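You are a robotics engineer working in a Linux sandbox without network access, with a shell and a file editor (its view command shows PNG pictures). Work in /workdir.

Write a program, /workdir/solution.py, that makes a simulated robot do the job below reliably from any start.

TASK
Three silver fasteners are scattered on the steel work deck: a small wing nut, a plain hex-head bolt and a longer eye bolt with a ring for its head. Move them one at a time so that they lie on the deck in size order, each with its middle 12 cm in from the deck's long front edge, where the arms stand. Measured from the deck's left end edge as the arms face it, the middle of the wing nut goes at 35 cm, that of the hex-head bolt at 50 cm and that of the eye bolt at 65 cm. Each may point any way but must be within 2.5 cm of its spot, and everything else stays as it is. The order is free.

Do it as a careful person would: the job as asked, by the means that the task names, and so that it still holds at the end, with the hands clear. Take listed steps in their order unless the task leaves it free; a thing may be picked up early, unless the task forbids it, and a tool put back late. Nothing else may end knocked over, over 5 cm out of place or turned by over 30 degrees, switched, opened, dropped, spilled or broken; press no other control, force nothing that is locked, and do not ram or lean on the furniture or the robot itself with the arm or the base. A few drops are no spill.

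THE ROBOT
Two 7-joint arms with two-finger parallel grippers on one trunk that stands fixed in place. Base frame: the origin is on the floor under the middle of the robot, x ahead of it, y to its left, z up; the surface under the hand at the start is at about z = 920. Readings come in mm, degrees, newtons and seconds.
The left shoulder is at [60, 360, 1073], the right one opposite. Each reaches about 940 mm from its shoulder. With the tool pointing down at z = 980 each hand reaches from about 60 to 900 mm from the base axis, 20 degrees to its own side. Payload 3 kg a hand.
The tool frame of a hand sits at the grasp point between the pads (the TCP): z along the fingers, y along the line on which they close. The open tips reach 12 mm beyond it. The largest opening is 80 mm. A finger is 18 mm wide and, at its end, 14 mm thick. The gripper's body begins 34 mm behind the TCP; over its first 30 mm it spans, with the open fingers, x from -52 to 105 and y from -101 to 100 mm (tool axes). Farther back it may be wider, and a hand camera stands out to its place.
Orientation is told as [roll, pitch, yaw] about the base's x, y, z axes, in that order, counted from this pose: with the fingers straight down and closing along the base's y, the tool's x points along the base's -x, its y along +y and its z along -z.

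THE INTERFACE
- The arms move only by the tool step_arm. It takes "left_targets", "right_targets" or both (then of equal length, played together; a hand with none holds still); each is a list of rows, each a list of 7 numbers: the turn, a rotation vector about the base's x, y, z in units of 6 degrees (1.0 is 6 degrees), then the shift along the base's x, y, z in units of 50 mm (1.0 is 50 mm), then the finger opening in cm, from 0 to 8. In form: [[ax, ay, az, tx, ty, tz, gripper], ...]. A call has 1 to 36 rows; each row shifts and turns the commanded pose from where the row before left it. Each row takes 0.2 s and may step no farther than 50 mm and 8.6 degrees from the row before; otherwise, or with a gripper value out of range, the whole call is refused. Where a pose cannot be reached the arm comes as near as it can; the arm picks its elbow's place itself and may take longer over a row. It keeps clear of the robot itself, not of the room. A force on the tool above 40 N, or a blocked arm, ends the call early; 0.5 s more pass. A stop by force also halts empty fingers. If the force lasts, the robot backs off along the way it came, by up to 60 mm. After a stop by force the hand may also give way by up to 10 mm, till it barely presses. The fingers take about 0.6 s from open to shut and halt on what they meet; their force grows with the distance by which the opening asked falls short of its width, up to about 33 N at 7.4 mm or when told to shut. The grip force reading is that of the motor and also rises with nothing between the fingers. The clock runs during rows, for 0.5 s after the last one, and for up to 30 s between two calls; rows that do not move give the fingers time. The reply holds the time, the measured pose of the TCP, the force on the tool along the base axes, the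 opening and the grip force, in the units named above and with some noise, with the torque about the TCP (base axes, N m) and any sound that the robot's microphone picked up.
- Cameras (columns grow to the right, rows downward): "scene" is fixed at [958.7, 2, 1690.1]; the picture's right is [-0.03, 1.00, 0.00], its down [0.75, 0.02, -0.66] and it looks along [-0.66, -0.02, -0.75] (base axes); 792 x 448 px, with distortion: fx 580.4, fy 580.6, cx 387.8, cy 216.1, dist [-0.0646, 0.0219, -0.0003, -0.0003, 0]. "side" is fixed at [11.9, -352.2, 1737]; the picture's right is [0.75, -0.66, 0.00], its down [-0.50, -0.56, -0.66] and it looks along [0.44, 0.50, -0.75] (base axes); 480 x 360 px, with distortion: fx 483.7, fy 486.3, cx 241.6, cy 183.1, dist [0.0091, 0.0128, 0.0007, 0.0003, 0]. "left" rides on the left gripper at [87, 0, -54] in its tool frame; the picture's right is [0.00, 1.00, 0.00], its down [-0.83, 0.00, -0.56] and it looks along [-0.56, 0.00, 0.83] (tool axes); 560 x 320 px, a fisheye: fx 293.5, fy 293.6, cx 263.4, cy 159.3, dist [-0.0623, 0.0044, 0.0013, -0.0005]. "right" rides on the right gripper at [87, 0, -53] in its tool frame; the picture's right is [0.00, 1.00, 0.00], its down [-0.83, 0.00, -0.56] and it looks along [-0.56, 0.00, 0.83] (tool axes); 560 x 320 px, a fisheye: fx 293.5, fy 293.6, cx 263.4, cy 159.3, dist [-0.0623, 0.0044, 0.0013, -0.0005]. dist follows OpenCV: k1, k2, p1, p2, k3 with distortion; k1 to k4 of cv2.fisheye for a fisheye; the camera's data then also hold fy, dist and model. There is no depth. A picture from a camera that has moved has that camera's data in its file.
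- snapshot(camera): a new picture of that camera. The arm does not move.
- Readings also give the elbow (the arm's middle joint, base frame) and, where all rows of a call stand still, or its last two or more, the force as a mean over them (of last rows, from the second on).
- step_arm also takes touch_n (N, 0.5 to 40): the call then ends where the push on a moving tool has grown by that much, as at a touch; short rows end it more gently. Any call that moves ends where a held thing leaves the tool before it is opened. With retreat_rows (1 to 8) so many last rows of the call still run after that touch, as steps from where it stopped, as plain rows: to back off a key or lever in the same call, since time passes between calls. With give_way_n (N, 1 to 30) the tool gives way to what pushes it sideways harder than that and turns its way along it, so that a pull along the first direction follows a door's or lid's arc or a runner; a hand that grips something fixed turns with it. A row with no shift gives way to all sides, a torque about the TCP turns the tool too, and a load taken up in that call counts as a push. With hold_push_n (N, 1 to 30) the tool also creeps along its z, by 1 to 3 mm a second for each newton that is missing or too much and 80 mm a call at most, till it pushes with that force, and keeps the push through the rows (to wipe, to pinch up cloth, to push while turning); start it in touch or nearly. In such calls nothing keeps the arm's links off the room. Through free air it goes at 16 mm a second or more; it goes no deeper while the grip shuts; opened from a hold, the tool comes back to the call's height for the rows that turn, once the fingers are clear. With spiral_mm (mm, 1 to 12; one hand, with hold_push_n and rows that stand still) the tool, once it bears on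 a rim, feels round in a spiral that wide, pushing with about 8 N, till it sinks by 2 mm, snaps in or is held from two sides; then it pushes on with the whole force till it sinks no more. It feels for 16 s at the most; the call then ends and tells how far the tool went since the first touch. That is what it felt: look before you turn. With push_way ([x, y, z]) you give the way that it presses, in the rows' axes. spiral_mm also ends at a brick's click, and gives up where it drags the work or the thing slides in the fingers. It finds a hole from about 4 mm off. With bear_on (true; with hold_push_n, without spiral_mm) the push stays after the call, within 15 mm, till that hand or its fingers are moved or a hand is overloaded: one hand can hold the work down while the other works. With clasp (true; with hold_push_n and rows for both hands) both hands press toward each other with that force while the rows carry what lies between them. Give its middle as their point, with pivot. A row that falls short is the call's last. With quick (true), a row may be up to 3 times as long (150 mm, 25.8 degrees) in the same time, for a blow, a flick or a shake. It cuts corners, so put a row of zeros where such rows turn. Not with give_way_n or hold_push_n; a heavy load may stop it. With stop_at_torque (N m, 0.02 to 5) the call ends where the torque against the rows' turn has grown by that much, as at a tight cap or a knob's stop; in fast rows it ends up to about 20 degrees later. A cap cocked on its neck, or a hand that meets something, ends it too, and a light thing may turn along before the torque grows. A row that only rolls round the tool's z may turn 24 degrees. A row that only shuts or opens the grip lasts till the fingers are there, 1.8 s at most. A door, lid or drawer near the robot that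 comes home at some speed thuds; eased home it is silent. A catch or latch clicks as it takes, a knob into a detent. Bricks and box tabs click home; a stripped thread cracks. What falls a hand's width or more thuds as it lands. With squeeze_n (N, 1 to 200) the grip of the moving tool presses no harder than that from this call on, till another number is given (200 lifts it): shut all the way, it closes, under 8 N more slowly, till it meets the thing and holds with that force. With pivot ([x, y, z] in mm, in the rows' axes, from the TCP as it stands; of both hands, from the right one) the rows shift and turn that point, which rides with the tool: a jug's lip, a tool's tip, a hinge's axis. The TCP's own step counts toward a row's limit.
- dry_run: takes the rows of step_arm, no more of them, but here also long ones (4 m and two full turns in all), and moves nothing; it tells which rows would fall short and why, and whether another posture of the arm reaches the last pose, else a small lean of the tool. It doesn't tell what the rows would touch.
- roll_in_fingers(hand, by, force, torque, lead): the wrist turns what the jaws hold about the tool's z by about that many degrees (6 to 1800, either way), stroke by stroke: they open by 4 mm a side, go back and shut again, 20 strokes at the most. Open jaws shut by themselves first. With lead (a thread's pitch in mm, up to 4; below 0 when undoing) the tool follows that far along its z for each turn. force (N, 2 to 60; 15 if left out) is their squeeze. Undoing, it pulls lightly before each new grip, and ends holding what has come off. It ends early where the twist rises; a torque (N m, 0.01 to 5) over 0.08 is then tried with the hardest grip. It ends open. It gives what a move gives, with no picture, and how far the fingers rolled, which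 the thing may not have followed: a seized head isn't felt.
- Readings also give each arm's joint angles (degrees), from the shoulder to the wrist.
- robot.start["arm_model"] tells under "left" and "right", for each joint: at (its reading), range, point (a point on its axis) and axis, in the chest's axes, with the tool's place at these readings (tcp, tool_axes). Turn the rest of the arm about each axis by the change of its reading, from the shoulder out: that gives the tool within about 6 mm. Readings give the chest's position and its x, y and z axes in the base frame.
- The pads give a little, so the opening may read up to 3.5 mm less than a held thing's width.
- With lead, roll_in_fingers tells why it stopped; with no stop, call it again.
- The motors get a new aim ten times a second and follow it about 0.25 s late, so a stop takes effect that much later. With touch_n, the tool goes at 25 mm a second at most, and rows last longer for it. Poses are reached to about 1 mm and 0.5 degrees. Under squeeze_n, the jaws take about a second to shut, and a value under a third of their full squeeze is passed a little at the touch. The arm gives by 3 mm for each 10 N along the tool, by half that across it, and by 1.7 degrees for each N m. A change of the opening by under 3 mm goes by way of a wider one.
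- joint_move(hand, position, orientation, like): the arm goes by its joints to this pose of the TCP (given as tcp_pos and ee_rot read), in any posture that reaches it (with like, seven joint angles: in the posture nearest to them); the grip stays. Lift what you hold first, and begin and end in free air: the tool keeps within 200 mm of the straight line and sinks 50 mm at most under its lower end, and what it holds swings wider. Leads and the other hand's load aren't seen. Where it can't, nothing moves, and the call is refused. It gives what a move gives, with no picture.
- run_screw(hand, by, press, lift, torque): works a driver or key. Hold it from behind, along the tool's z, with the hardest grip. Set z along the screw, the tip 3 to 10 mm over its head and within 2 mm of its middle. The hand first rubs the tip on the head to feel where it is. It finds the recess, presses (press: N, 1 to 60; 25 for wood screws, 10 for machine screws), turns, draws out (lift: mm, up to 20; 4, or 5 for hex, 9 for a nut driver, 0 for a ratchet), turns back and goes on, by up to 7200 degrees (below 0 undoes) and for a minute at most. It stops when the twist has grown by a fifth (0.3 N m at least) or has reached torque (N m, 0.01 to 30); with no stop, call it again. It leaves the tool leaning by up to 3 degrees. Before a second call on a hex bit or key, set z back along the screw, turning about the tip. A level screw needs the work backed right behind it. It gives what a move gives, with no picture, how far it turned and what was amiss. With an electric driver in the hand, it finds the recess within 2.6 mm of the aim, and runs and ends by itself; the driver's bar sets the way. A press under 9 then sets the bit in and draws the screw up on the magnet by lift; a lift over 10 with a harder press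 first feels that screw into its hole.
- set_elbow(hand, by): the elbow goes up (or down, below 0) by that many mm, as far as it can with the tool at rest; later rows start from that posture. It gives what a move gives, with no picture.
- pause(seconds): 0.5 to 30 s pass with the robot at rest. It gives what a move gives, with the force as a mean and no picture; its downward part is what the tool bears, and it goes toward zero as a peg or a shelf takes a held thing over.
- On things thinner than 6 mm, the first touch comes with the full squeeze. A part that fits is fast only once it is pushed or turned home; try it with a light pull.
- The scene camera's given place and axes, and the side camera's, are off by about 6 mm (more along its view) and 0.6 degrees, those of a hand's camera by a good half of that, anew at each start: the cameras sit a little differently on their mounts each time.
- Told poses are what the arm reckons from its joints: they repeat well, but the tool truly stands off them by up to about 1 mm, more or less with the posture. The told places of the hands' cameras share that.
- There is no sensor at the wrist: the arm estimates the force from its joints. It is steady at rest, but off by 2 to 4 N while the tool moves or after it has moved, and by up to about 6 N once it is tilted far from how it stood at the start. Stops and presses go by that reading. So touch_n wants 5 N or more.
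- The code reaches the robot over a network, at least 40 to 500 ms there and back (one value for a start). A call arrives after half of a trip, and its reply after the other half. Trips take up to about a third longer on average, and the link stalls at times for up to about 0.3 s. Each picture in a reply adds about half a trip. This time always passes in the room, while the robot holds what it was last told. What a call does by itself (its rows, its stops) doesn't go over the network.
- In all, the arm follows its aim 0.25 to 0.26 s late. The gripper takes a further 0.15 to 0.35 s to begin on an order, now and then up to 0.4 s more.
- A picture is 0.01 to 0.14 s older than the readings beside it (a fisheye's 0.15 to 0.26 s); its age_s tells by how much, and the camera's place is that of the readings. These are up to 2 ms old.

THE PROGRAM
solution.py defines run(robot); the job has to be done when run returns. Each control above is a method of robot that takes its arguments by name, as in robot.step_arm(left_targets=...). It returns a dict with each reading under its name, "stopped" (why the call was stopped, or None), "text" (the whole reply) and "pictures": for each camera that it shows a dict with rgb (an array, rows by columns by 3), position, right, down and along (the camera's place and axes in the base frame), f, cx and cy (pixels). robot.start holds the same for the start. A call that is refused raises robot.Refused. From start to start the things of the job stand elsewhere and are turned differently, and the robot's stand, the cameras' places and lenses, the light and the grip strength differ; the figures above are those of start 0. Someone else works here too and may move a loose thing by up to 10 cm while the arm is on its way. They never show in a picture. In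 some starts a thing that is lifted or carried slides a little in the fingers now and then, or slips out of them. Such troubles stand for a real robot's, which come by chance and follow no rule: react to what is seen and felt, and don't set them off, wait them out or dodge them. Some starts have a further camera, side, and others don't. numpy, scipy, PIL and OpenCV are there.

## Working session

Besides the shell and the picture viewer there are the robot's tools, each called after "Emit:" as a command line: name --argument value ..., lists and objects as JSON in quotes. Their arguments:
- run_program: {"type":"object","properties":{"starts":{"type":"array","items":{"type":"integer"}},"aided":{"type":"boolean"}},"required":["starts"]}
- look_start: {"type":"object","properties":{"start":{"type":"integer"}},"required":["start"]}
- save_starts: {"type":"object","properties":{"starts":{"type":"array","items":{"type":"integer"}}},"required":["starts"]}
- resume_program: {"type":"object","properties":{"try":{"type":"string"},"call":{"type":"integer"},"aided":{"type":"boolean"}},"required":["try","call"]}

Start 0 reads:
t: 0.0
left_tcp_pos: [532.7, 296.0, 1162.9]
left_ee_rot: [0.0, 0.0, 0.0]
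left_ft_force: [0.0, 0.0, 0.0]
left_wrist_torque: [0.0, 0.0, 0.0]
left_gripper_width: 79.9
left_grip_force: 0.1
left_joint angles: [1.6, -15.2, 5.5, 121.5, 1.5, 73.5, 6.5]
left_elbow: [56.2, 352.1, 1399.0]
right_tcp_pos: [624.1, -275.6, 1206.7]
right_ee_rot: [0.0, 0.1, 0.0]
right_ft_force: [0.0, 0.0, 0.0]
right_wrist_torque: [0.0, 0.0, 0.0]
right_gripper_width: 79.9
right_grip_force: 0.0
right_joint angles: [5.3, 1.5, 3.2, 96.7, 0.0, 81.9, 8.6]
right_elbow: [150.0, -346.9, 1387.1]
chest position: [-0.1, 0.0, 1073.0]
chest axes: [[1.0, 0.0, 0.0], [0.0, 1.0, 0.0], [0.0, 0.0, 1.0]]
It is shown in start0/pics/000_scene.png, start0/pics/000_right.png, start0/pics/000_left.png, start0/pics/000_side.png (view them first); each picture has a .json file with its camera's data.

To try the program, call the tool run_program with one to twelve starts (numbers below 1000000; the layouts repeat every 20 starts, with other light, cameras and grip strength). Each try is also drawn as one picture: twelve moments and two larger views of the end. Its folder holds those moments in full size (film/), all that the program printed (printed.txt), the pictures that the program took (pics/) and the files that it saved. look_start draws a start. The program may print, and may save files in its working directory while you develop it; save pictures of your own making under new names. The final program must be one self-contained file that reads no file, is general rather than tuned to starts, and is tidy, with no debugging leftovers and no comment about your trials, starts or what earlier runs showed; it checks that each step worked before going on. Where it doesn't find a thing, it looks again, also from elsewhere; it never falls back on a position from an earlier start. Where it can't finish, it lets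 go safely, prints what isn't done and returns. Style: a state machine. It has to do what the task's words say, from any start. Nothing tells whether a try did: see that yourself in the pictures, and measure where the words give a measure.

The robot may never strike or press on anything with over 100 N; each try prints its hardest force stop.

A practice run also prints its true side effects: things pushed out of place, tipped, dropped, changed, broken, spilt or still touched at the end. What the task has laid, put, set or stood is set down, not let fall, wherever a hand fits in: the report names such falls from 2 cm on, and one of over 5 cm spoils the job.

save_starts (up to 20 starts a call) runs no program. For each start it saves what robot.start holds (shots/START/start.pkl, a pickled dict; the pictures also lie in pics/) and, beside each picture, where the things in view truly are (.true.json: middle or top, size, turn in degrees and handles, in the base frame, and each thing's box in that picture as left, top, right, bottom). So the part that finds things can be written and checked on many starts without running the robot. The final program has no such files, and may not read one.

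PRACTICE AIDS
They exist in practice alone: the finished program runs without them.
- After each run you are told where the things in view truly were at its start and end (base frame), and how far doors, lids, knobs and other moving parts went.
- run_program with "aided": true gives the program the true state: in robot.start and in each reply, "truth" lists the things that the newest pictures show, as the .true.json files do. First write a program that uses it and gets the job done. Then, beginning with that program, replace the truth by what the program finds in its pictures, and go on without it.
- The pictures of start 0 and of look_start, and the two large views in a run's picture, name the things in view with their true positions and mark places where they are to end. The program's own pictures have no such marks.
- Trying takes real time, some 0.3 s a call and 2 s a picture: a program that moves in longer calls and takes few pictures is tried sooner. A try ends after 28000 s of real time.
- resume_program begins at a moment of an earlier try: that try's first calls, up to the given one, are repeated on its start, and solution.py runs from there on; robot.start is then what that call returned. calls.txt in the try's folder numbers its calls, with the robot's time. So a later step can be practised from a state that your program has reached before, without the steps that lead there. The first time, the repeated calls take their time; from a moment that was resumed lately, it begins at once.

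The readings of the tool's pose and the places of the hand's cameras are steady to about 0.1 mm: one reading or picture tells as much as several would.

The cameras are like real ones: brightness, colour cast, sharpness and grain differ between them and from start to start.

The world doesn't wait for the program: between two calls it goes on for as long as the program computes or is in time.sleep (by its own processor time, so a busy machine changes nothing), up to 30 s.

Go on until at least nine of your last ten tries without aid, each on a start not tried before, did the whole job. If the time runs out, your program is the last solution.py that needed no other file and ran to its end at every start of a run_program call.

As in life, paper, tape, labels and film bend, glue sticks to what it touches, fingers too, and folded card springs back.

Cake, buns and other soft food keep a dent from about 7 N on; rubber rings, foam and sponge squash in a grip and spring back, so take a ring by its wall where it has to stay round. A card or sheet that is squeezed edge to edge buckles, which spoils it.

```bash
cd /workdir; ls -laR . | head -50; cat start0/pics/*.json; nproc; python3 -c "import sys,cv2,numpy,scipy;print(sys.version,cv2.__version__,numpy.__version__,scipy.__version__)"; pip list 2>/dev/null
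```

```text
.:
total 16
drwxr-xr-x  4 agent agent 4096 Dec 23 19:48 .
drwxr-xr-x 22 root  root  4096 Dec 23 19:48 ..
drwxr-xr-x  2 agent agent 4096 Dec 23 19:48 pics
drwxr-xr-x  3 agent agent 4096 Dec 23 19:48 start0

./pics:
total 8
drwxr-xr-x 2 agent agent 4096 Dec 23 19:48 .
drwxr-xr-x 4 agent agent 4096 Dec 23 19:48 ..

./start0:
total 12
drwxr-xr-x 3 agent agent 4096 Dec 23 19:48 .
drwxr-xr-x 4 agent agent 4096 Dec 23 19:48 ..
drwxr-xr-x 2 agent agent 4096 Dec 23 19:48 pics

./start0/pics:
total 1228
drwxr-xr-x 2 agent agent   4096 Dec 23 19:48 .
drwxr-xr-x 3 agent agent   4096 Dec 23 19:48 ..
-rw-r--r-- 1 agent agent    270 Jan  1  1970 000_left.json
-rw-r--r-- 1 agent agent 232893 Jan  1  1970 000_left.png
-rw-r--r-- 1 agent agent    269 Jan  1  1970 000_right.json
-rw-r--r-- 1 agent agent 267447 Jan  1  1970 000_right.png
-rw-r--r-- 1 agent agent    273 Jan  1  1970 000_scene.json
-rw-r--r-- 1 agent agent 450593 Jan  1  1970 000_scene.png
-rw-r--r-- 1 agent agent    273 Jan  1  1970 000_side.json
-rw-r--r-- 1 agent agent 273703 Jan  1  1970 000_side.png
{"position": [447.4, 296.1, 1215.3], "right": [0.0003, 1.0, -0.0002], "down": [0.828, -0.0002, 0.5607], "along": [0.5607, -0.0003, -0.828], "f": 293.5, "cx": 263.4, "cy": 159.3, "fy": 293.6, "dist": [-0.0623, 0.0044, 0.0013, -0.0005], "model": "fisheye", "age_s": 0.243}{"position": [537.8, -276.1, 1259.8], "right": [0.0004, 1.0, 0.0003], "down": [0.8286, -0.0004, 0.5599], "along": [0.5599, -0.0, -0.8286], "f": 293.5, "cx": 263.4, "cy": 159.3, "fy": 293.6, "dist": [-0.0623, 0.0044, 0.0013, -0.0005], "model": "fisheye", "age_s": 0.219}{"position": [958.7, 2.0, 1690.1], "right": [-0.0281, 0.9996, 0.0], "down": [0.7478, 0.021, -0.6636], "along": [-0.6633, -0.0186, -0.7481], "f": 580.4, "cx": 387.8, "cy": 216.1, "fy":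 580.6, "dist": [-0.0646, 0.0219, -0.0003, -0.0003, 0], "model": "radial", "age_s": 0.068}{"position": [11.9, -352.2, 1737.0], "right": [0.7515, -0.6598, 0.0], "down": [-0.4952, -0.5641, -0.6607], "along": [0.4359, 0.4965, -0.7506], "f": 483.7, "cx": 241.6, "cy": 183.1, "fy": 486.3, "dist": [0.0091, 0.0128, 0.0007, 0.0003, 0], "model": "radial", "age_s": 0.071}2
3.13.15 (main, Aug  5 2026, 12:25:43) [GCC 15.3.0] 4.12.0 2.3.5 1.16.1
```

View /workdir/start0/pics/000_scene.png

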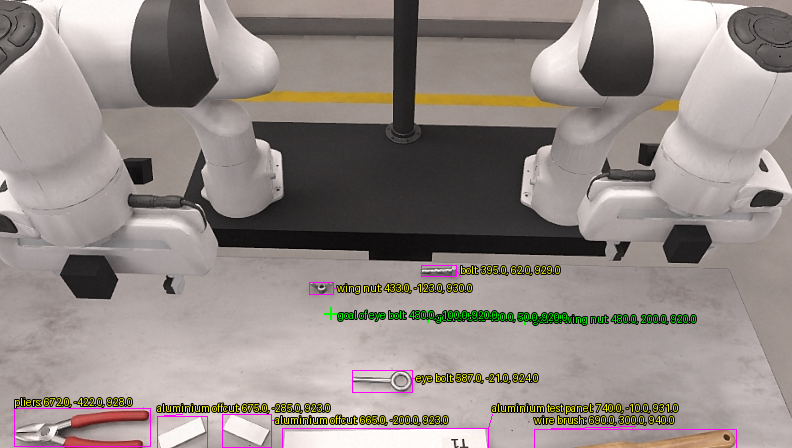

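View /workdir/start0/pics/000_right.png

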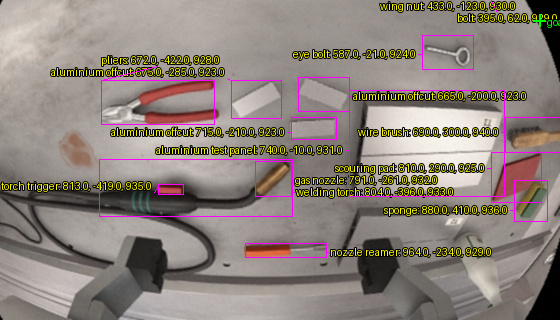

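View /workdir/start0/pics/000_left.png

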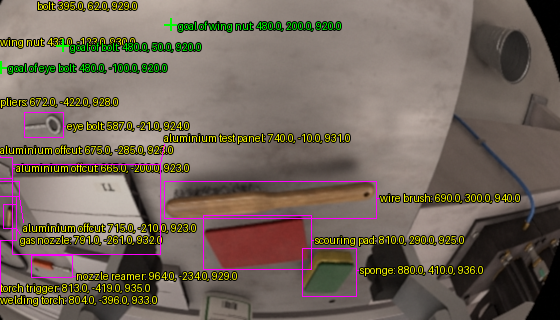

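View /workdir/start0/pics/000_side.png

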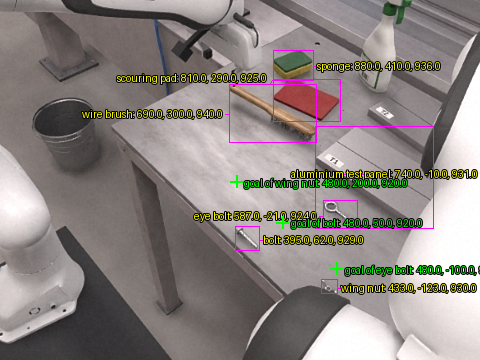

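Emit:
save_starts --starts '[0,1,2,3,4,5,6,7,8,9,10,11,12,13,14,15,16,17,18,19]'

```text
shots/0: start.pkl, pics/000_scene.true.json, pics/000_right.true.json, pics/000_left.true.json, pics/000_side.true.json
shots/1: start.pkl, pics/000_scene.true.json, pics/000_right.true.json, pics/000_left.true.json, pics/000_side.true.json
shots/2: start.pkl, pics/000_scene.true.json, pics/000_right.true.json, pics/000_left.true.json, pics/000_side.true.json
shots/3: start.pkl, pics/000_scene.true.json, pics/000_right.true.json, pics/000_left.true.json, pics/000_side.true.json
shots/4: start.pkl, pics/000_scene.true.json, pics/000_right.true.json, pics/000_left.true.json, pics/000_side.true.json
shots/5: start.pkl, pics/000_scene.true.json, pics/000_right.true.json, pics/000_left.true.json, pics/000_side.true.json
shots/6: start.pkl, pics/000_scene.true.json, pics/000_right.true.json, pics/000_left.true.json, pics/000_side.true.json
shots/7: start.pkl, pics/000_scene.true.json, pics/000_right.true.json, pics/000_left.true.json, pics/000_side.true.json
shots/8: start.pkl, pics/000_scene.true.json, pics/000_right.true.json, pics/000_left.true.json, pics/000_side.true.json
shots/9: start.pkl, pics/000_scene.true.json, pics/000_right.true.json, pics/000_left.true.json, pics/000_side.true.json
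shots/10: start.pkl, pics/000_scene.true.json, pics/000_right.true.json, pics/000_left.true.json, pics/000_side.true.json
shots/11: start.pkl, pics/000_scene.true.json, pics/000_right.true.json, pics/000_left.true.json, pics/000_side.true.json
shots/12: start.pkl, pics/000_scene.true.json, pics/000_right.true.json, pics/000_left.true.json, pics/000_side.true.json
shots/13: start.pkl, pics/000_scene.true.json, pics/000_right.true.json, pics/000_left.true.json, pics/000_side.true.json
shots/14: start.pkl, pics/000_scene.true.json, pics/000_right.true.json, pics/000_left.true.json, pics/000_side.true.json
shots/15: start.pkl, pics/000_scene.true.json, pics/000_right.true.json, pics/000_left.true.json, pics/000_side.true.json
shots/16: start.pkl, pics/000_scene.true.json, pics/000_right.true.json, pics/000_left.true.json, pics/000_side.true.json
shots/17: start.pkl, pics/000_scene.true.json, pics/000_right.true.json, pics/000_left.true.json, pics/000_side.true.json
shots/18: start.pkl, pics/000_scene.true.json, pics/000_right.true.json, pics/000_left.true.json, pics/000_side.true.json
shots/19: start.pkl, pics/000_scene.true.json, pics/000_right.true.json, pics/000_left.true.json, pics/000_side.true.json
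```

```bash
cd /workdir; ls shots/0 shots/0/pics; cat shots/0/pics/000_scene.true.json; echo; python3 -c "
import pickle
s=pickle.load(open('shots/0/start.pkl','rb'))
for k,v in s.items():
    if k=='pictures':
        for c,p in v.items(): print(c,{a:(b if a!='rgb' else b.shape) for a,b in p.items()})
    else: print(k,repr(v))
"
```

```text
shots/0:
pics
start.pkl

shots/0/pics:
000_left.json
000_left.png
000_left.true.json
000_right.json
000_right.png
000_right.true.json
000_scene.json
000_scene.png
000_scene.true.json
000_side.json
000_side.png
000_side.true.json
{"time_s": 0.0, "things": [{"name": "wing nut", "centre": [433.0, -123.0, 930.0], "size": [38.0, 12.0, 19.0], "yaw": -90.0, "tilt": 0, "foot_top_z": [920.0, 939.0], "box": [309, 282, 333, 294]}, {"name": "steel deck", "top": [720.0, -200.0, 920.0], "size": [1400.0, 640.0], "yaw": -90.0}, {"name": "bolt", "centre": [395.0, 62.0, 929.0], "size": [58.0, 20.0, 17.0], "yaw": -90.0, "tilt": 0, "foot_top_z": [920.0, 937.0], "box": [421, 265, 456, 276]}, {"name": "eye bolt", "centre": [587.0, -21.0, 924.0], "size": [85.0, 32.0, 8.0], "yaw": -90.0, "tilt": 0, "foot_top_z": [920.0, 928.0], "box": [352, 370, 412, 392]}, {"name": "wire brush", "centre": [690.0, 300.0, 940.0], "size": [266.0, 30.0, 40.0], "yaw": -82.0, "tilt": 0, "foot_top_z": [920.0, 960.0], "handles": [[679.0, 375.0, 953.0]], "box": [534, 429, 736, 455]}, {"name": "aluminium offcut", "centre": [675.0, -285.0, 923.0], "size": [60.0, 24.0, 6.0], "yaw": -60.0, "tilt": 0, "foot_top_z": [920.0, 926.0], "box": [157, 416, 207, 454]}, {"name": "aluminium offcut", "centre": [665.0, -200.0, 923.0], "size": [60.0, 24.0, 6.0], "yaw": -110.0, "tilt": 0, "foot_top_z": [920.0, 926.0], "box": [222, 414, 271, 447]}, {"name": "aluminium offcut", "centre": [715.0, -210.0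, 923.0], "size": [60.0, 24.0, 6.0], "yaw": -85.0, "tilt": 0, "foot_top_z": [920.0, 926.0]}, {"name": "pliers", "centre": [672.0, -422.0, 928.0], "size": [173.0, 40.0, 16.0], "yaw": -85.0, "tilt": 1, "foot_top_z": [918.0, 937.0], "handles": [[677.0, -381.0, 927.0]], "box": [14, 408, 150, 446]}, {"name": "gas nozzle", "centre": [791.0, -261.0, 932.0], "size": [22.0, 22.0, 56.0], "yaw": -132.0, "tilt": 97, "foot_top_z": [917.0, 947.0]}, {"name": "torch trigger", "centre": [813.0, -419.0, 935.0], "moves": "slides", "axis": [0.99, 0.0, 0.16], "now": -0.0, "shut_open": [0.0, 5.0]}, {"name": "scouring pad", "centre": [810.0, 290.0, 925.0], "size": [150.0, 100.0, 9.0], "yaw": -78.0, "tilt": 0, "foot_top_z": [920.0, 929.0]}, {"name": "welding torch", "centre": [804.0, -396.0, 933.0], "size": [203.0, 38.0, 276.0], "yaw": -132.0, "tilt": 97, "foot_top_z": [887.0, 980.0], "handles": [[838.0, -459.0, 939.0]]}, {"name": "aluminium test panel", "centre": [740.0, -10.0, 931.0], "size": [260.0, 150.0, 22.0], "yaw": -87.0, "tilt": 0, "foot_top_z": [920.0, 942.0], "box": [282, 428, 488, 456]}, {"name": "sponge", "centre": [880.0, 410.0, 936.0], "corners": [[929.0, 432.0, 923.0], [841.0, 447.0, 923.0], [831.0, 388.0, 937.0], [919.0, 373.0, 949.0]], "top_z": 952.0}, {"name": "nozzle reamer", "centre": [964.0, -234.0, 929.0], "size": [152.0, 18.0, 18.0], "yaw": -86.0, "tilt": 0, "foot_top_z": [920.0, 938.0], "handles": [[967.0, -270.0, 929.0]]}]}
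stopped None
text 't: 0.0\nleft_tcp_pos: [532.7, 296.0, 1162.9]\nleft_ee_rot: [0.0, 0.0, 0.0]\nleft_ft_force: [0.0, 0.0, 0.0]\nleft_wrist_torque: [0.0, 0.0, 0.0]\nleft_gripper_width: 79.9\nleft_grip_force: 0.1\nleft_joint angles: [1.6, -15.2, 5.5, 121.5, 1.5, 73.5, 6.5]\nleft_elbow: [56.2, 352.1, 1399.0]\nright_tcp_pos: [624.1, -275.6, 1206.7]\nright_ee_rot: [0.0, 0.1, 0.0]\nright_ft_force: [0.0, 0.0, 0.0]\nright_wrist_torque: [0.0, 0.0, 0.0]\nright_gripper_width: 79.9\nright_grip_force: 0.0\nright_joint angles: [5.3, 1.5, 3.2, 96.7, 0.0, 81.9, 8.6]\nright_elbow: [150.0, -346.9, 1387.1]\nchest position: [-0.1, 0.0, 1073.0]\nchest axes: [[1.0, 0.0, 0.0], [0.0, 1.0, 0.0], [0.0, 0.0, 1.0]]'
t 0.0
left_tcp_pos [532.7, 296.0, 1162.9]
left_ee_rot [0.0, 0.0, 0.0]
left_ft_force [0.0, 0.0, 0.0]
left_wrist_torque [0.0, 0.0, 0.0]
left_gripper_width 79.9
left_grip_force 0.1
left_joint angles [1.6, -15.2, 5.5, 121.5, 1.5, 73.5, 6.5]
left_elbow [56.2, 352.1, 1399.0]
right_tcp_pos [624.1, -275.6, 1206.7]
right_ee_rot [0.0, 0.1, 0.0]
right_ft_force [0.0, 0.0, 0.0]
right_wrist_torque [0.0, 0.0, 0.0]
right_gripper_width 79.9
right_grip_force 0.0
right_joint angles [5.3, 1.5, 3.2, 96.7, 0.0, 81.9, 8.6]
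right_elbow [150.0, -346.9, 1387.1]
chest position [-0.1, 0.0, 1073.0]
chest axes [[1.0, 0.0, 0.0], [0.0, 1.0, 0.0], [0.0, 0.0, 1.0]]
scene {'position': array([ 958.7,    2. , 1690.1]), 'right': array([-0.0281,  0.9996,  0.    ]), 'down': array([ 0.7478,  0.021 , -0.6636]), 'along': array([-0.6633, -0.0186, -0.7481]), 'f': 580.4, 'cx': 387.8, 'cy': 216.1, 'fy': 580.6, 'dist': array([-0.0646,  0.0219, -0.0003, -0.0003,  0.    ]), 'model': 'radial', 'age_s': 0.068, 'rgb': (448, 792, 3)}
right {'position': array([ 537.8, -276.1, 1259.8]), 'right': array([4.e-04, 1.e+00, 3.e-04]), 'down': array([ 8.286e-01, -4.000e-04,  5.599e-01]), 'along': array([ 0.5599, -0.    , -0.8286]), 'f': 293.5, 'cx': 263.4, 'cy': 159.3, 'fy': 293.6, 'dist': array([-0.0623,  0.0044,  0.0013, -0.0005]), 'model': 'fisheye', 'age_s': 0.219, 'rgb': (320, 560, 3)}
left {'position': array([ 447.4,  296.1, 1215.3]), 'right': array([ 3.e-04,  1.e+00, -2.e-04]), 'down': array([ 8.280e-01, -2.000e-04,  5.607e-01]), 'along': array([ 5.607e-01, -3.000e-04, -8.280e-01]), 'f': 293.5, 'cx': 263.4, 'cy': 159.3, 'fy': 293.6, 'dist': array([-0.0623,  0.0044,  0.0013, -0.0005]), 'model': 'fisheye', 'age_s': 0.243, 'rgb': (320, 560, 3)}
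side {'position': array([  11.9, -352.2, 1737. ]), 'right': array([ 0.7515, -0.6598,  0.    ]), 'down': array([-0.4952, -0.5641, -0.6607]), 'along': array([ 0.4359,  0.4965, -0.7506]), 'f': 483.7, 'cx': 241.6, 'cy': 183.1, 'fy': 486.3, 'dist': array([0.0091, 0.0128, 0.0007, 0.0003, 0.    ]), 'model': 'radial', 'age_s': 0.071, 'rgb': (360, 480, 3)}
arm_model {'left': {'at': [1.6, -15.17, 5.5, 121.55, 1.49, 73.54, 6.48], 'range': [[-164.0, 164.0], [-99.0, 99.0], [-164.0, 164.0], [6.0, 174.0], [-164.0, 164.0], [-33.0, 179.0], [-209.0, 119.0]], 'point': [[60.0, 360.0, 0.0], [60.0, 360.0, 0.0], [-22.7, 362.3, 305.0], [56.4, 352.2, 326.5], [445.2, 305.8, 296.9], [445.2, 305.8, 296.9], [532.7, 295.8, 189.9]], 'axis': [[0.0, 0.0, -1.0], [0.028, 0.9996, 0.0], [0.2616, -0.0073, -0.9652], [0.1203, 0.9924, 0.0251], [-0.953, 0.1084, 0.283], [0.1131, 0.9936, 0.0002], [-0.0004, -0.0001, 1.0]], 'slides': [False, False, False, False, False, False, False], 'tcp': [532.8, 295.9, 89.9], 'tool_axes': [[-1.0, 0.0002, -0.0004], [0.0002, 1.0, 0.0001], [0.0004, 0.0001, -1.0]]}, 'right': {'at': [5.31, 1.48, 3.23, 96.71, -0.04, 81.86, 8.56], 'range': [[-164.0, 164.0], [-99.0, 99.0], [-164.0, 164.0], [6.0, 174.0], [-164.0, 164.0], [-33.0, 179.0], [-209.0, 119.0]], 'point': [[60.0, -360.0, 0.0], [60.0, -360.0, 0.0], [68.1, -359.2, 315.9], [149.7, -347.0, 313.8], [537.2, -288.9, 340.7], [537.2, -288.9, 340.7], [624.1, -275.7, 233.7]], 'axis': [[0.0, 0.0, 1.0], [-0.0925, 0.9957, 0.0], [0.0258, 0.0024, 0.9997], [-0.1484, 0.9889, 0.0015], [0.9788, 0.1471, -0.1424], [-0.1485, 0.9889, 0.0007], [-0.0009, 0.0006, -1.0]], 'slides': [False, False, False, False, False, False, False], 'tcp': [624.0, -275.7, 133.7], 'tool_axes': [[-1.0, 0.0003, 0.0009], [0.0003, 1.0, 0.0006], [-0.0009, 0.0006, -1.0]]}}
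```

```bash
cd /workdir; mkdir -p dev; cat > dev/m.py <<'E'
import pickle,json,cv2,numpy as np,glob
ims=[]
for i in range(20):
    s=pickle.load(open(f'shots/{i}/start.pkl','rb'))
    t={}
    for f in glob.glob(f'shots/{i}/pics/*.true.json'):
        j=json.load(open(f))
        for o in (j if isinstance(j,list) else j.get('things',j)):
            t[o['name']]=o
    print(i,list(s['pictures']),s['left_tcp_pos'],s['right_tcp_pos'],s['left_ee_rot'],s['right_ee_rot'],s['pictures']['scene']['position'])
    for k,o in t.items():
        if 'bolt' in k or 'nut' in k: print('    ',o)
    ims.append(s['pictures']['scene']['rgb'][:,:,::-1])
for k in range(0,20,4):
    cv2.imwrite(f'dev/sc{k}.png',np.vstack([np.hstack(ims[k:k+2]),np.hstack(ims[k+2:k+4])]))
E
python3 dev/m.py
```

```text
0 ['scene', 'right', 'left', 'side'] [532.7, 296.0, 1162.9] [624.1, -275.6, 1206.7] [0.0, 0.0, 0.0] [0.0, 0.1, 0.0] [ 958.7    2.  1690.1]
     {'name': 'wing nut', 'centre': [433.0, -123.0, 930.0], 'size': [38.0, 12.0, 19.0], 'yaw': -90.0, 'tilt': 0, 'foot_top_z': [920.0, 939.0], 'box': [-27, 34, -8, 55]}
     {'name': 'bolt', 'centre': [395.0, 62.0, 929.0], 'size': [58.0, 20.0, 17.0], 'yaw': -90.0, 'tilt': 0, 'foot_top_z': [920.0, 937.0], 'box': [37, -39, 84, -4]}
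     {'name': 'eye bolt', 'centre': [587.0, -21.0, 924.0], 'size': [85.0, 32.0, 8.0], 'yaw': -90.0, 'tilt': 0, 'foot_top_z': [920.0, 928.0], 'box': [24, 112, 63, 137]}
1 ['scene', 'right', 'left', 'side'] [497.3, 301.3, 1213.1] [548.0, -198.4, 1172.2] [0.0, 0.0, 0.0] [-0.1, 0.0, -0.1] [ 194.1  688.4 1505.7]
     {'name': 'wing nut', 'centre': [560.0, -140.0, 930.0], 'size': [38.0, 12.0, 19.0], 'yaw': -90.0, 'tilt': 0, 'foot_top_z': [920.0, 939.0], 'box': [9, 114, 23, 125]}
     {'name': 'bolt', 'centre': [371.0, 231.0, 929.0], 'size': [58.0, 20.0, 17.0], 'yaw': -90.0, 'tilt': 0, 'foot_top_z': [920.0, 937.0], 'box': [175, -54, 228, -33]}
     {'name': 'eye bolt', 'centre': [521.0, 64.0, 924.0], 'size': [85.0, 32.0, 8.0], 'yaw': -90.0, 'tilt': 0, 'foot_top_z': [920.0, 928.0], 'box': [70, 70, 121, 99]}
2 ['scene', 'right', 'left', 'side'] [534.0, 440.1, 1220.9] [588.7, -55.1, 1163.2] [0.0, 0.0, 0.0] [0.0, 0.0, 0.0] [ 975.7  432.2 1581.6]
     {'name': 'wing nut', 'centre': [440.0, -129.0, 930.0], 'size': [38.0, 12.0, 19.0], 'yaw': -90.0, 'tilt': 0, 'foot_top_z': [920.0, 939.0], 'box': [-35, 46, -22, 61]}
     {'name': 'bolt', 'centre': [523.0, 297.0, 929.0], 'size': [58.0, 20.0, 17.0], 'yaw': -90.0, 'tilt': 0, 'foot_top_z': [920.0, 937.0], 'box': [130, 43, 174, 63]}
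     {'name': 'eye bolt', 'centre': [412.0, 137.0, 924.0], 'size': [85.0, 32.0, 8.0], 'yaw': -90.0, 'tilt': 0, 'foot_top_z': [920.0, 928.0], 'box': [29, -22, 79, 19]}
3 ['scene', 'right', 'left', 'side'] [470.0, 342.3, 1207.5] [545.2, -123.6, 1143.3] [0.0, 0.0, 0.0] [0.0, 0.1, 0.1] [1220.1  323.7 1814.9]
     {'name': 'wing nut', 'centre': [423.0, -117.0, 930.0], 'size': [38.0, 12.0, 19.0], 'yaw': -90.0, 'tilt': 0, 'foot_top_z': [920.0, 939.0], 'box': [-12, 62, 3, 77]}
     {'name': 'bolt', 'centre': [540.0, 286.0, 929.0], 'size': [58.0, 20.0, 17.0], 'yaw': -90.0, 'tilt': 0, 'foot_top_z': [920.0, 937.0], 'box': [195, 108, 240, 122]}
     {'name': 'eye bolt', 'centre': [575.0, 111.0, 924.0], 'size': [85.0, 32.0, 8.0], 'yaw': -90.0, 'tilt': 0, 'foot_top_z': [920.0, 928.0], 'box': [85, 128, 132, 149]}
4 ['scene', 'right', 'left', 'side'] [498.7, 246.8, 1125.9] [525.4, -129.9, 1147.0] [0.0, 0.1, -0.1] [0.0, 0.0, 0.0] [ 943.5 -237.8 1612.4]
     {'name': 'wing nut', 'centre': [551.0, -29.0, 930.0], 'size': [38.0, 12.0, 19.0], 'yaw': -90.0, 'tilt': 0, 'foot_top_z': [920.0, 939.0], 'box': [35, 130, 55, 144]}
     {'name': 'bolt', 'centre': [678.0, 221.0, 929.0], 'size': [58.0, 20.0, 17.0], 'yaw': -90.0, 'tilt': 0, 'foot_top_z': [920.0, 937.0], 'box': [220, 216, 266, 232]}
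     {'name': 'eye bolt', 'centre': [670.0, -5.0, 924.0], 'size': [85.0, 32.0, 8.0], 'yaw': -90.0, 'tilt': 0, 'foot_top_z': [920.0, 928.0], 'box': [67, 197, 113, 219]}
5 ['scene', 'right', 'left', 'side'] [457.7, 283.6, 1116.1] [573.6, -171.0, 1180.4] [0.0, 0.0, 0.0] [0.0, 0.0, -0.1] [ 865.6   95.  1652.8]
     {'name': 'wing nut', 'centre': [487.0, -163.0, 930.0], 'size': [38.0, 12.0, 19.0], 'yaw': -90.0, 'tilt': 0, 'foot_top_z': [920.0, 939.0], 'box': [-30, 127, -16, 139]}
     {'name': 'bolt', 'centre': [477.0, 194.0, 929.0], 'size': [58.0, 20.0, 17.0], 'yaw': -90.0, 'tilt': 0, 'foot_top_z': [920.0, 937.0], 'box': [140, 99, 199, 121]}
     {'name': 'eye bolt', 'centre': [548.0, 107.0, 924.0], 'size': [85.0, 32.0, 8.0], 'yaw': -90.0, 'tilt': 0, 'foot_top_z': [920.0, 928.0], 'box': [82, 155, 143, 181]}
6 ['scene', 'right', 'left', 'side'] [495.8, 244.7, 1195.7] [651.6, -198.5, 1196.6] [-0.1, 0.0, 0.0] [0.0, 0.0, 0.0] [ 998.9  218.  1579. ]
     {'name': 'wing nut', 'centre': [530.0, -138.0, 930.0], 'size': [38.0, 12.0, 19.0], 'yaw': -90.0, 'tilt': 0, 'foot_top_z': [920.0, 939.0], 'box': [15, 100, 31, 113]}
     {'name': 'bolt', 'centre': [501.0, 221.0, 929.0], 'size': [58.0, 20.0, 17.0], 'yaw': -90.0, 'tilt': 0, 'foot_top_z': [920.0, 937.0], 'box': [213, 57, 265, 75]}
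     {'name': 'eye bolt', 'centre': [539.0, 15.0, 924.0], 'size': [85.0, 32.0, 8.0], 'yaw': -90.0, 'tilt': 0, 'foot_top_z': [920.0, 928.0], 'box': [69, 89, 119, 116]}
7 ['scene', 'right', 'left', 'side'] [562.9, 390.3, 1224.5] [653.1, -183.5, 1122.6] [0.0, 0.0, 0.0] [0.0, 0.0, 0.0] [1307.1   87.2 1842. ]
     {'name': 'wing nut', 'centre': [557.0, -22.0, 930.0], 'size': [38.0, 12.0, 19.0], 'yaw': -90.0, 'tilt': 0, 'foot_top_z': [920.0, 939.0], 'box': [12, 77, 28, 91]}
     {'name': 'bolt', 'centre': [551.0, 198.0, 929.0], 'size': [58.0, 20.0, 17.0], 'yaw': -90.0, 'tilt': 0, 'foot_top_z': [920.0, 937.0], 'box': [100, 50, 141, 70]}
     {'name': 'eye bolt', 'centre': [618.0, 106.0, 924.0], 'size': [85.0, 32.0, 8.0], 'yaw': -90.0, 'tilt': 0, 'foot_top_z': [920.0, 928.0], 'box': [60, 95, 103, 120]}
8 ['scene', 'right', 'left', 'side'] [616.6, 246.4, 1120.7] [499.1, -215.7, 1143.8] [0.0, 0.0, 0.0] [0.0, 0.0, 0.0] [1442.3   44.5 1653.2]
     {'name': 'wing nut', 'centre': [527.0, -313.0, 930.0], 'size': [38.0, 12.0, 19.0], 'yaw': -90.0, 'tilt': 0, 'foot_top_z': [920.0, 939.0]}
     {'name': 'bolt', 'centre': [657.0, 84.0, 929.0], 'size': [58.0, 20.0, 17.0], 'yaw': -90.0, 'tilt': 0, 'foot_top_z': [920.0, 937.0], 'box': [89, 120, 138, 139]}
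     {'name': 'eye bolt', 'centre': [640.0, -46.0, 924.0], 'size': [85.0, 32.0, 8.0], 'yaw': -90.0, 'tilt': 0, 'foot_top_z': [920.0, 928.0], 'box': [12, 106, 55, 135]}
9 ['scene', 'right', 'left', 'side'] [502.6, 209.4, 1124.0] [602.5, -189.8, 1185.4] [0.0, 0.1, 0.1] [0.0, 0.0, 0.0] [ 939.5  247.2 1632.7]
     {'name': 'wing nut', 'centre': [479.0, -126.0, 930.0], 'size': [38.0, 12.0, 19.0], 'yaw': -90.0, 'tilt': 0, 'foot_top_z': [920.0, 939.0], 'box': [-4, 80, 15, 98]}
     {'name': 'bolt', 'centre': [557.0, 248.0, 929.0], 'size': [58.0, 20.0, 17.0], 'yaw': -90.0, 'tilt': 0, 'foot_top_z': [920.0, 937.0], 'box': [273, 125, 331, 143]}
     {'name': 'eye bolt', 'centre': [672.0, 84.0, 924.0], 'size': [85.0, 32.0, 8.0], 'yaw': -90.0, 'tilt': 0, 'foot_top_z': [920.0, 928.0], 'box': [136, 200, 198, 222]}
10 ['scene', 'right', 'left', 'side'] [572.1, 351.5, 1162.9] [647.5, -171.2, 1202.8] [0.0, 0.0, 0.0] [0.0, -0.1, -0.1] [1168.6   37.8 1965.9]
     {'name': 'wing nut', 'centre': [411.0, -75.0, 930.0], 'size': [38.0, 12.0, 19.0], 'yaw': -90.0, 'tilt': 0, 'foot_top_z': [920.0, 939.0], 'box': [-22, 3, -13, 18]}
     {'name': 'bolt', 'centre': [417.0, 212.0, 929.0], 'size': [58.0, 20.0, 17.0], 'yaw': -90.0, 'tilt': 0, 'foot_top_z': [920.0, 937.0], 'box': [97, -73, 157, -40]}
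     {'name': 'eye bolt', 'centre': [603.0, 103.0, 924.0], 'size': [85.0, 32.0, 8.0], 'yaw': -90.0, 'tilt': 0, 'foot_top_z': [920.0, 928.0], 'box': [48, 94, 97, 123]}
11 ['scene', 'right', 'left', 'side'] [483.6, 224.3, 1204.6] [544.0, -300.3, 1140.4] [0.0, 0.1, 0.0] [0.0, 0.0, 0.0] [1093.  -219.5 1515.5]
     {'name': 'wing nut', 'centre': [568.0, -237.0, 930.0], 'size': [38.0, 12.0, 19.0], 'yaw': -90.0, 'tilt': 0, 'foot_top_z': [920.0, 939.0], 'box': [6, 129, 19, 140]}
     {'name': 'bolt', 'centre': [611.0, 94.0, 929.0], 'size': [58.0, 20.0, 17.0], 'yaw': -90.0, 'tilt': 0, 'foot_top_z': [920.0, 937.0], 'box': [152, 147, 191, 161]}
     {'name': 'eye bolt', 'centre': [660.0, -68.0, 924.0], 'size': [85.0, 32.0, 8.0], 'yaw': -90.0, 'tilt': 0, 'foot_top_z': [920.0, 928.0], 'box': [72, 168, 112, 186]}
12 ['scene', 'right', 'left', 'side'] [493.3, 240.1, 1166.1] [515.4, -222.1, 1187.7] [0.1, 0.0, -0.3] [0.0, 0.0, 0.0] [ 161.8 -592.3 1508.4]
     {'name': 'wing nut', 'centre': [478.0, -234.0, 930.0], 'size': [38.0, 12.0, 19.0], 'yaw': -90.0, 'tilt': 0, 'foot_top_z': [920.0, 939.0], 'box': [-29, 88, -15, 103]}
     {'name': 'bolt', 'centre': [525.0, 231.0, 929.0], 'size': [58.0, 20.0, 17.0], 'yaw': -90.0, 'tilt': 0, 'foot_top_z': [920.0, 937.0], 'box': [223, 87, 278, 104]}
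     {'name': 'eye bolt', 'centre': [519.0, -44.0, 924.0], 'size': [85.0, 32.0, 8.0], 'yaw': -90.0, 'tilt': 0, 'foot_top_z': [920.0, 928.0], 'box': [29, 88, 74, 118]}
13 ['scene', 'right', 'left', 'side'] [504.1, 333.9, 1117.4] [664.7, -192.0, 1204.9] [0.0, 0.1, 0.0] [0.0, 0.0, -0.1] [1055.7   89.5 1601. ]
     {'name': 'wing nut', 'centre': [475.0, -171.0, 930.0], 'size': [38.0, 12.0, 19.0], 'yaw': -90.0, 'tilt': 0, 'foot_top_z': [920.0, 939.0], 'box': [-43, 94, -35, 106]}
     {'name': 'bolt', 'centre': [395.0, 150.0, 929.0], 'size': [58.0, 20.0, 17.0], 'yaw': -90.0, 'tilt': 0, 'foot_top_z': [920.0, 937.0], 'box': [48, -26, 102, 12]}
     {'name': 'eye bolt', 'centre': [404.0, 27.0, 924.0], 'size': [85.0, 32.0, 8.0], 'yaw': -90.0, 'tilt': 0, 'foot_top_z': [920.0, 928.0], 'box': [-15, 4, 34, 53]}
14 ['scene', 'right', 'left', 'side'] [594.6, 315.9, 1132.0] [620.5, -193.7, 1189.1] [0.1, -0.1, 0.0] [0.0, 0.0, 0.0] [1030.1   83.4 1570.2]
     {'name': 'wing nut', 'centre': [412.0, -191.0, 930.0], 'size': [38.0, 12.0, 19.0], 'yaw': -90.0, 'tilt': 0, 'foot_top_z': [920.0, 939.0]}
     {'name': 'bolt', 'centre': [528.0, 218.0, 929.0], 'size': [58.0, 20.0, 17.0], 'yaw': -90.0, 'tilt': 0, 'foot_top_z': [920.0, 937.0], 'box': [125, -1, 190, 29]}
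     {'name': 'eye bolt', 'centre': [612.0, -36.0, 924.0], 'size': [85.0, 32.0, 8.0], 'yaw': -90.0, 'tilt': 0, 'foot_top_z': [920.0, 928.0], 'box': [-5, 99, 30, 127]}
15 ['scene', 'right', 'left', 'side'] [609.2, 223.5, 1129.6] [543.9, -255.3, 1170.0] [0.0, 0.0, -0.1] [0.0, 0.0, -0.1] [ 847.7  -28.1 1705.1]
     {'name': 'wing nut', 'centre': [375.0, -223.0, 930.0], 'size': [38.0, 12.0, 19.0], 'yaw': -90.0, 'tilt': 0, 'foot_top_z': [920.0, 939.0]}
     {'name': 'bolt', 'centre': [361.0, 131.0, 929.0], 'size': [58.0, 20.0, 17.0], 'yaw': -90.0, 'tilt': 0, 'foot_top_z': [920.0, 937.0], 'box': [132, -144, 192, -128]}
     {'name': 'eye bolt', 'centre': [507.0, -46.0, 924.0], 'size': [85.0, 32.0, 8.0], 'yaw': -90.0, 'tilt': 0, 'foot_top_z': [920.0, 928.0], 'box': [2, -3, 58, 47]}
16 ['scene', 'right', 'left', 'side'] [579.6, 323.4, 1130.2] [568.2, -169.8, 1207.3] [0.1, -0.1, -0.2] [0.0, -0.1, 0.0] [ 280.  -558.6 1465.5]
     {'name': 'wing nut', 'centre': [478.0, -53.0, 930.0], 'size': [38.0, 12.0, 19.0], 'yaw': -90.0, 'tilt': 0, 'foot_top_z': [920.0, 939.0], 'box': [-28, 33, -7, 57]}
     {'name': 'bolt', 'centre': [559.0, 259.0, 929.0], 'size': [58.0, 20.0, 17.0], 'yaw': -90.0, 'tilt': 0, 'foot_top_z': [920.0, 937.0], 'box': [167, 48, 230, 72]}
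     {'name': 'eye bolt', 'centre': [599.0, 134.0, 924.0], 'size': [85.0, 32.0, 8.0], 'yaw': -90.0, 'tilt': 0, 'foot_top_z': [920.0, 928.0], 'box': [65, 89, 128, 123]}
17 ['scene', 'right', 'left', 'side'] [549.1, 326.8, 1117.8] [611.3, -140.9, 1203.2] [0.0, 0.0, 0.0] [0.0, 0.0, 0.0] [ 979.4  275.3 1585.3]
     {'name': 'wing nut', 'centre': [457.0, -174.0, 930.0], 'size': [38.0, 12.0, 19.0], 'yaw': -90.0, 'tilt': 0, 'foot_top_z': [920.0, 939.0]}
     {'name': 'bolt', 'centre': [578.0, 124.0, 929.0], 'size': [58.0, 20.0, 17.0], 'yaw': -90.0, 'tilt': 0, 'foot_top_z': [920.0, 937.0], 'box': [60, 111, 103, 132]}
     {'name': 'eye bolt', 'centre': [606.0, -16.0, 924.0], 'size': [85.0, 32.0, 8.0], 'yaw': -90.0, 'tilt': 0, 'foot_top_z': [920.0, 928.0], 'box': [2, 133, 37, 155]}
18 ['scene', 'right', 'left', 'side'] [463.8, 318.5, 1175.6] [634.5, -243.0, 1210.9] [0.0, 0.0, 0.0] [0.1, 0.1, 0.1] [ 846.2  216.6 1762.2]
     {'name': 'wing nut', 'centre': [527.0, -81.0, 930.0], 'size': [38.0, 12.0, 19.0], 'yaw': -90.0, 'tilt': 0, 'foot_top_z': [920.0, 939.0], 'box': [10, 126, 25, 138]}
     {'name': 'bolt', 'centre': [368.0, 228.0, 929.0], 'size': [58.0, 20.0, 17.0], 'yaw': -90.0, 'tilt': 0, 'foot_top_z': [920.0, 937.0], 'box': [147, -24, 206, 1]}
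     {'name': 'eye bolt', 'centre': [501.0, -6.0, 924.0], 'size': [85.0, 32.0, 8.0], 'yaw': -90.0, 'tilt': 0, 'foot_top_z': [920.0, 928.0], 'box': [24, 101, 63, 126]}
19 ['scene', 'right', 'left', 'side'] [580.9, 127.5, 1187.0] [576.3, -363.5, 1116.3] [0.0, 0.0, 0.0] [0.0, 0.0, 0.0] [1039.7 -127.  1597.6]
     {'name': 'wing nut', 'centre': [530.0, -295.0, 930.0], 'size': [38.0, 12.0, 19.0], 'yaw': -90.0, 'tilt': 0, 'foot_top_z': [920.0, 939.0], 'box': [-11, 59, 6, 76]}
     {'name': 'bolt', 'centre': [428.0, 54.0, 929.0], 'size': [58.0, 20.0, 17.0], 'yaw': -90.0, 'tilt': 0, 'foot_top_z': [920.0, 937.0], 'box': [165, -77, 224, -53]}
     {'name': 'eye bolt', 'centre': [622.0, -30.0, 924.0], 'size': [85.0, 32.0, 8.0], 'yaw': -90.0, 'tilt': 0, 'foot_top_z': [920.0, 928.0], 'box': [109, 86, 171, 115]}
```

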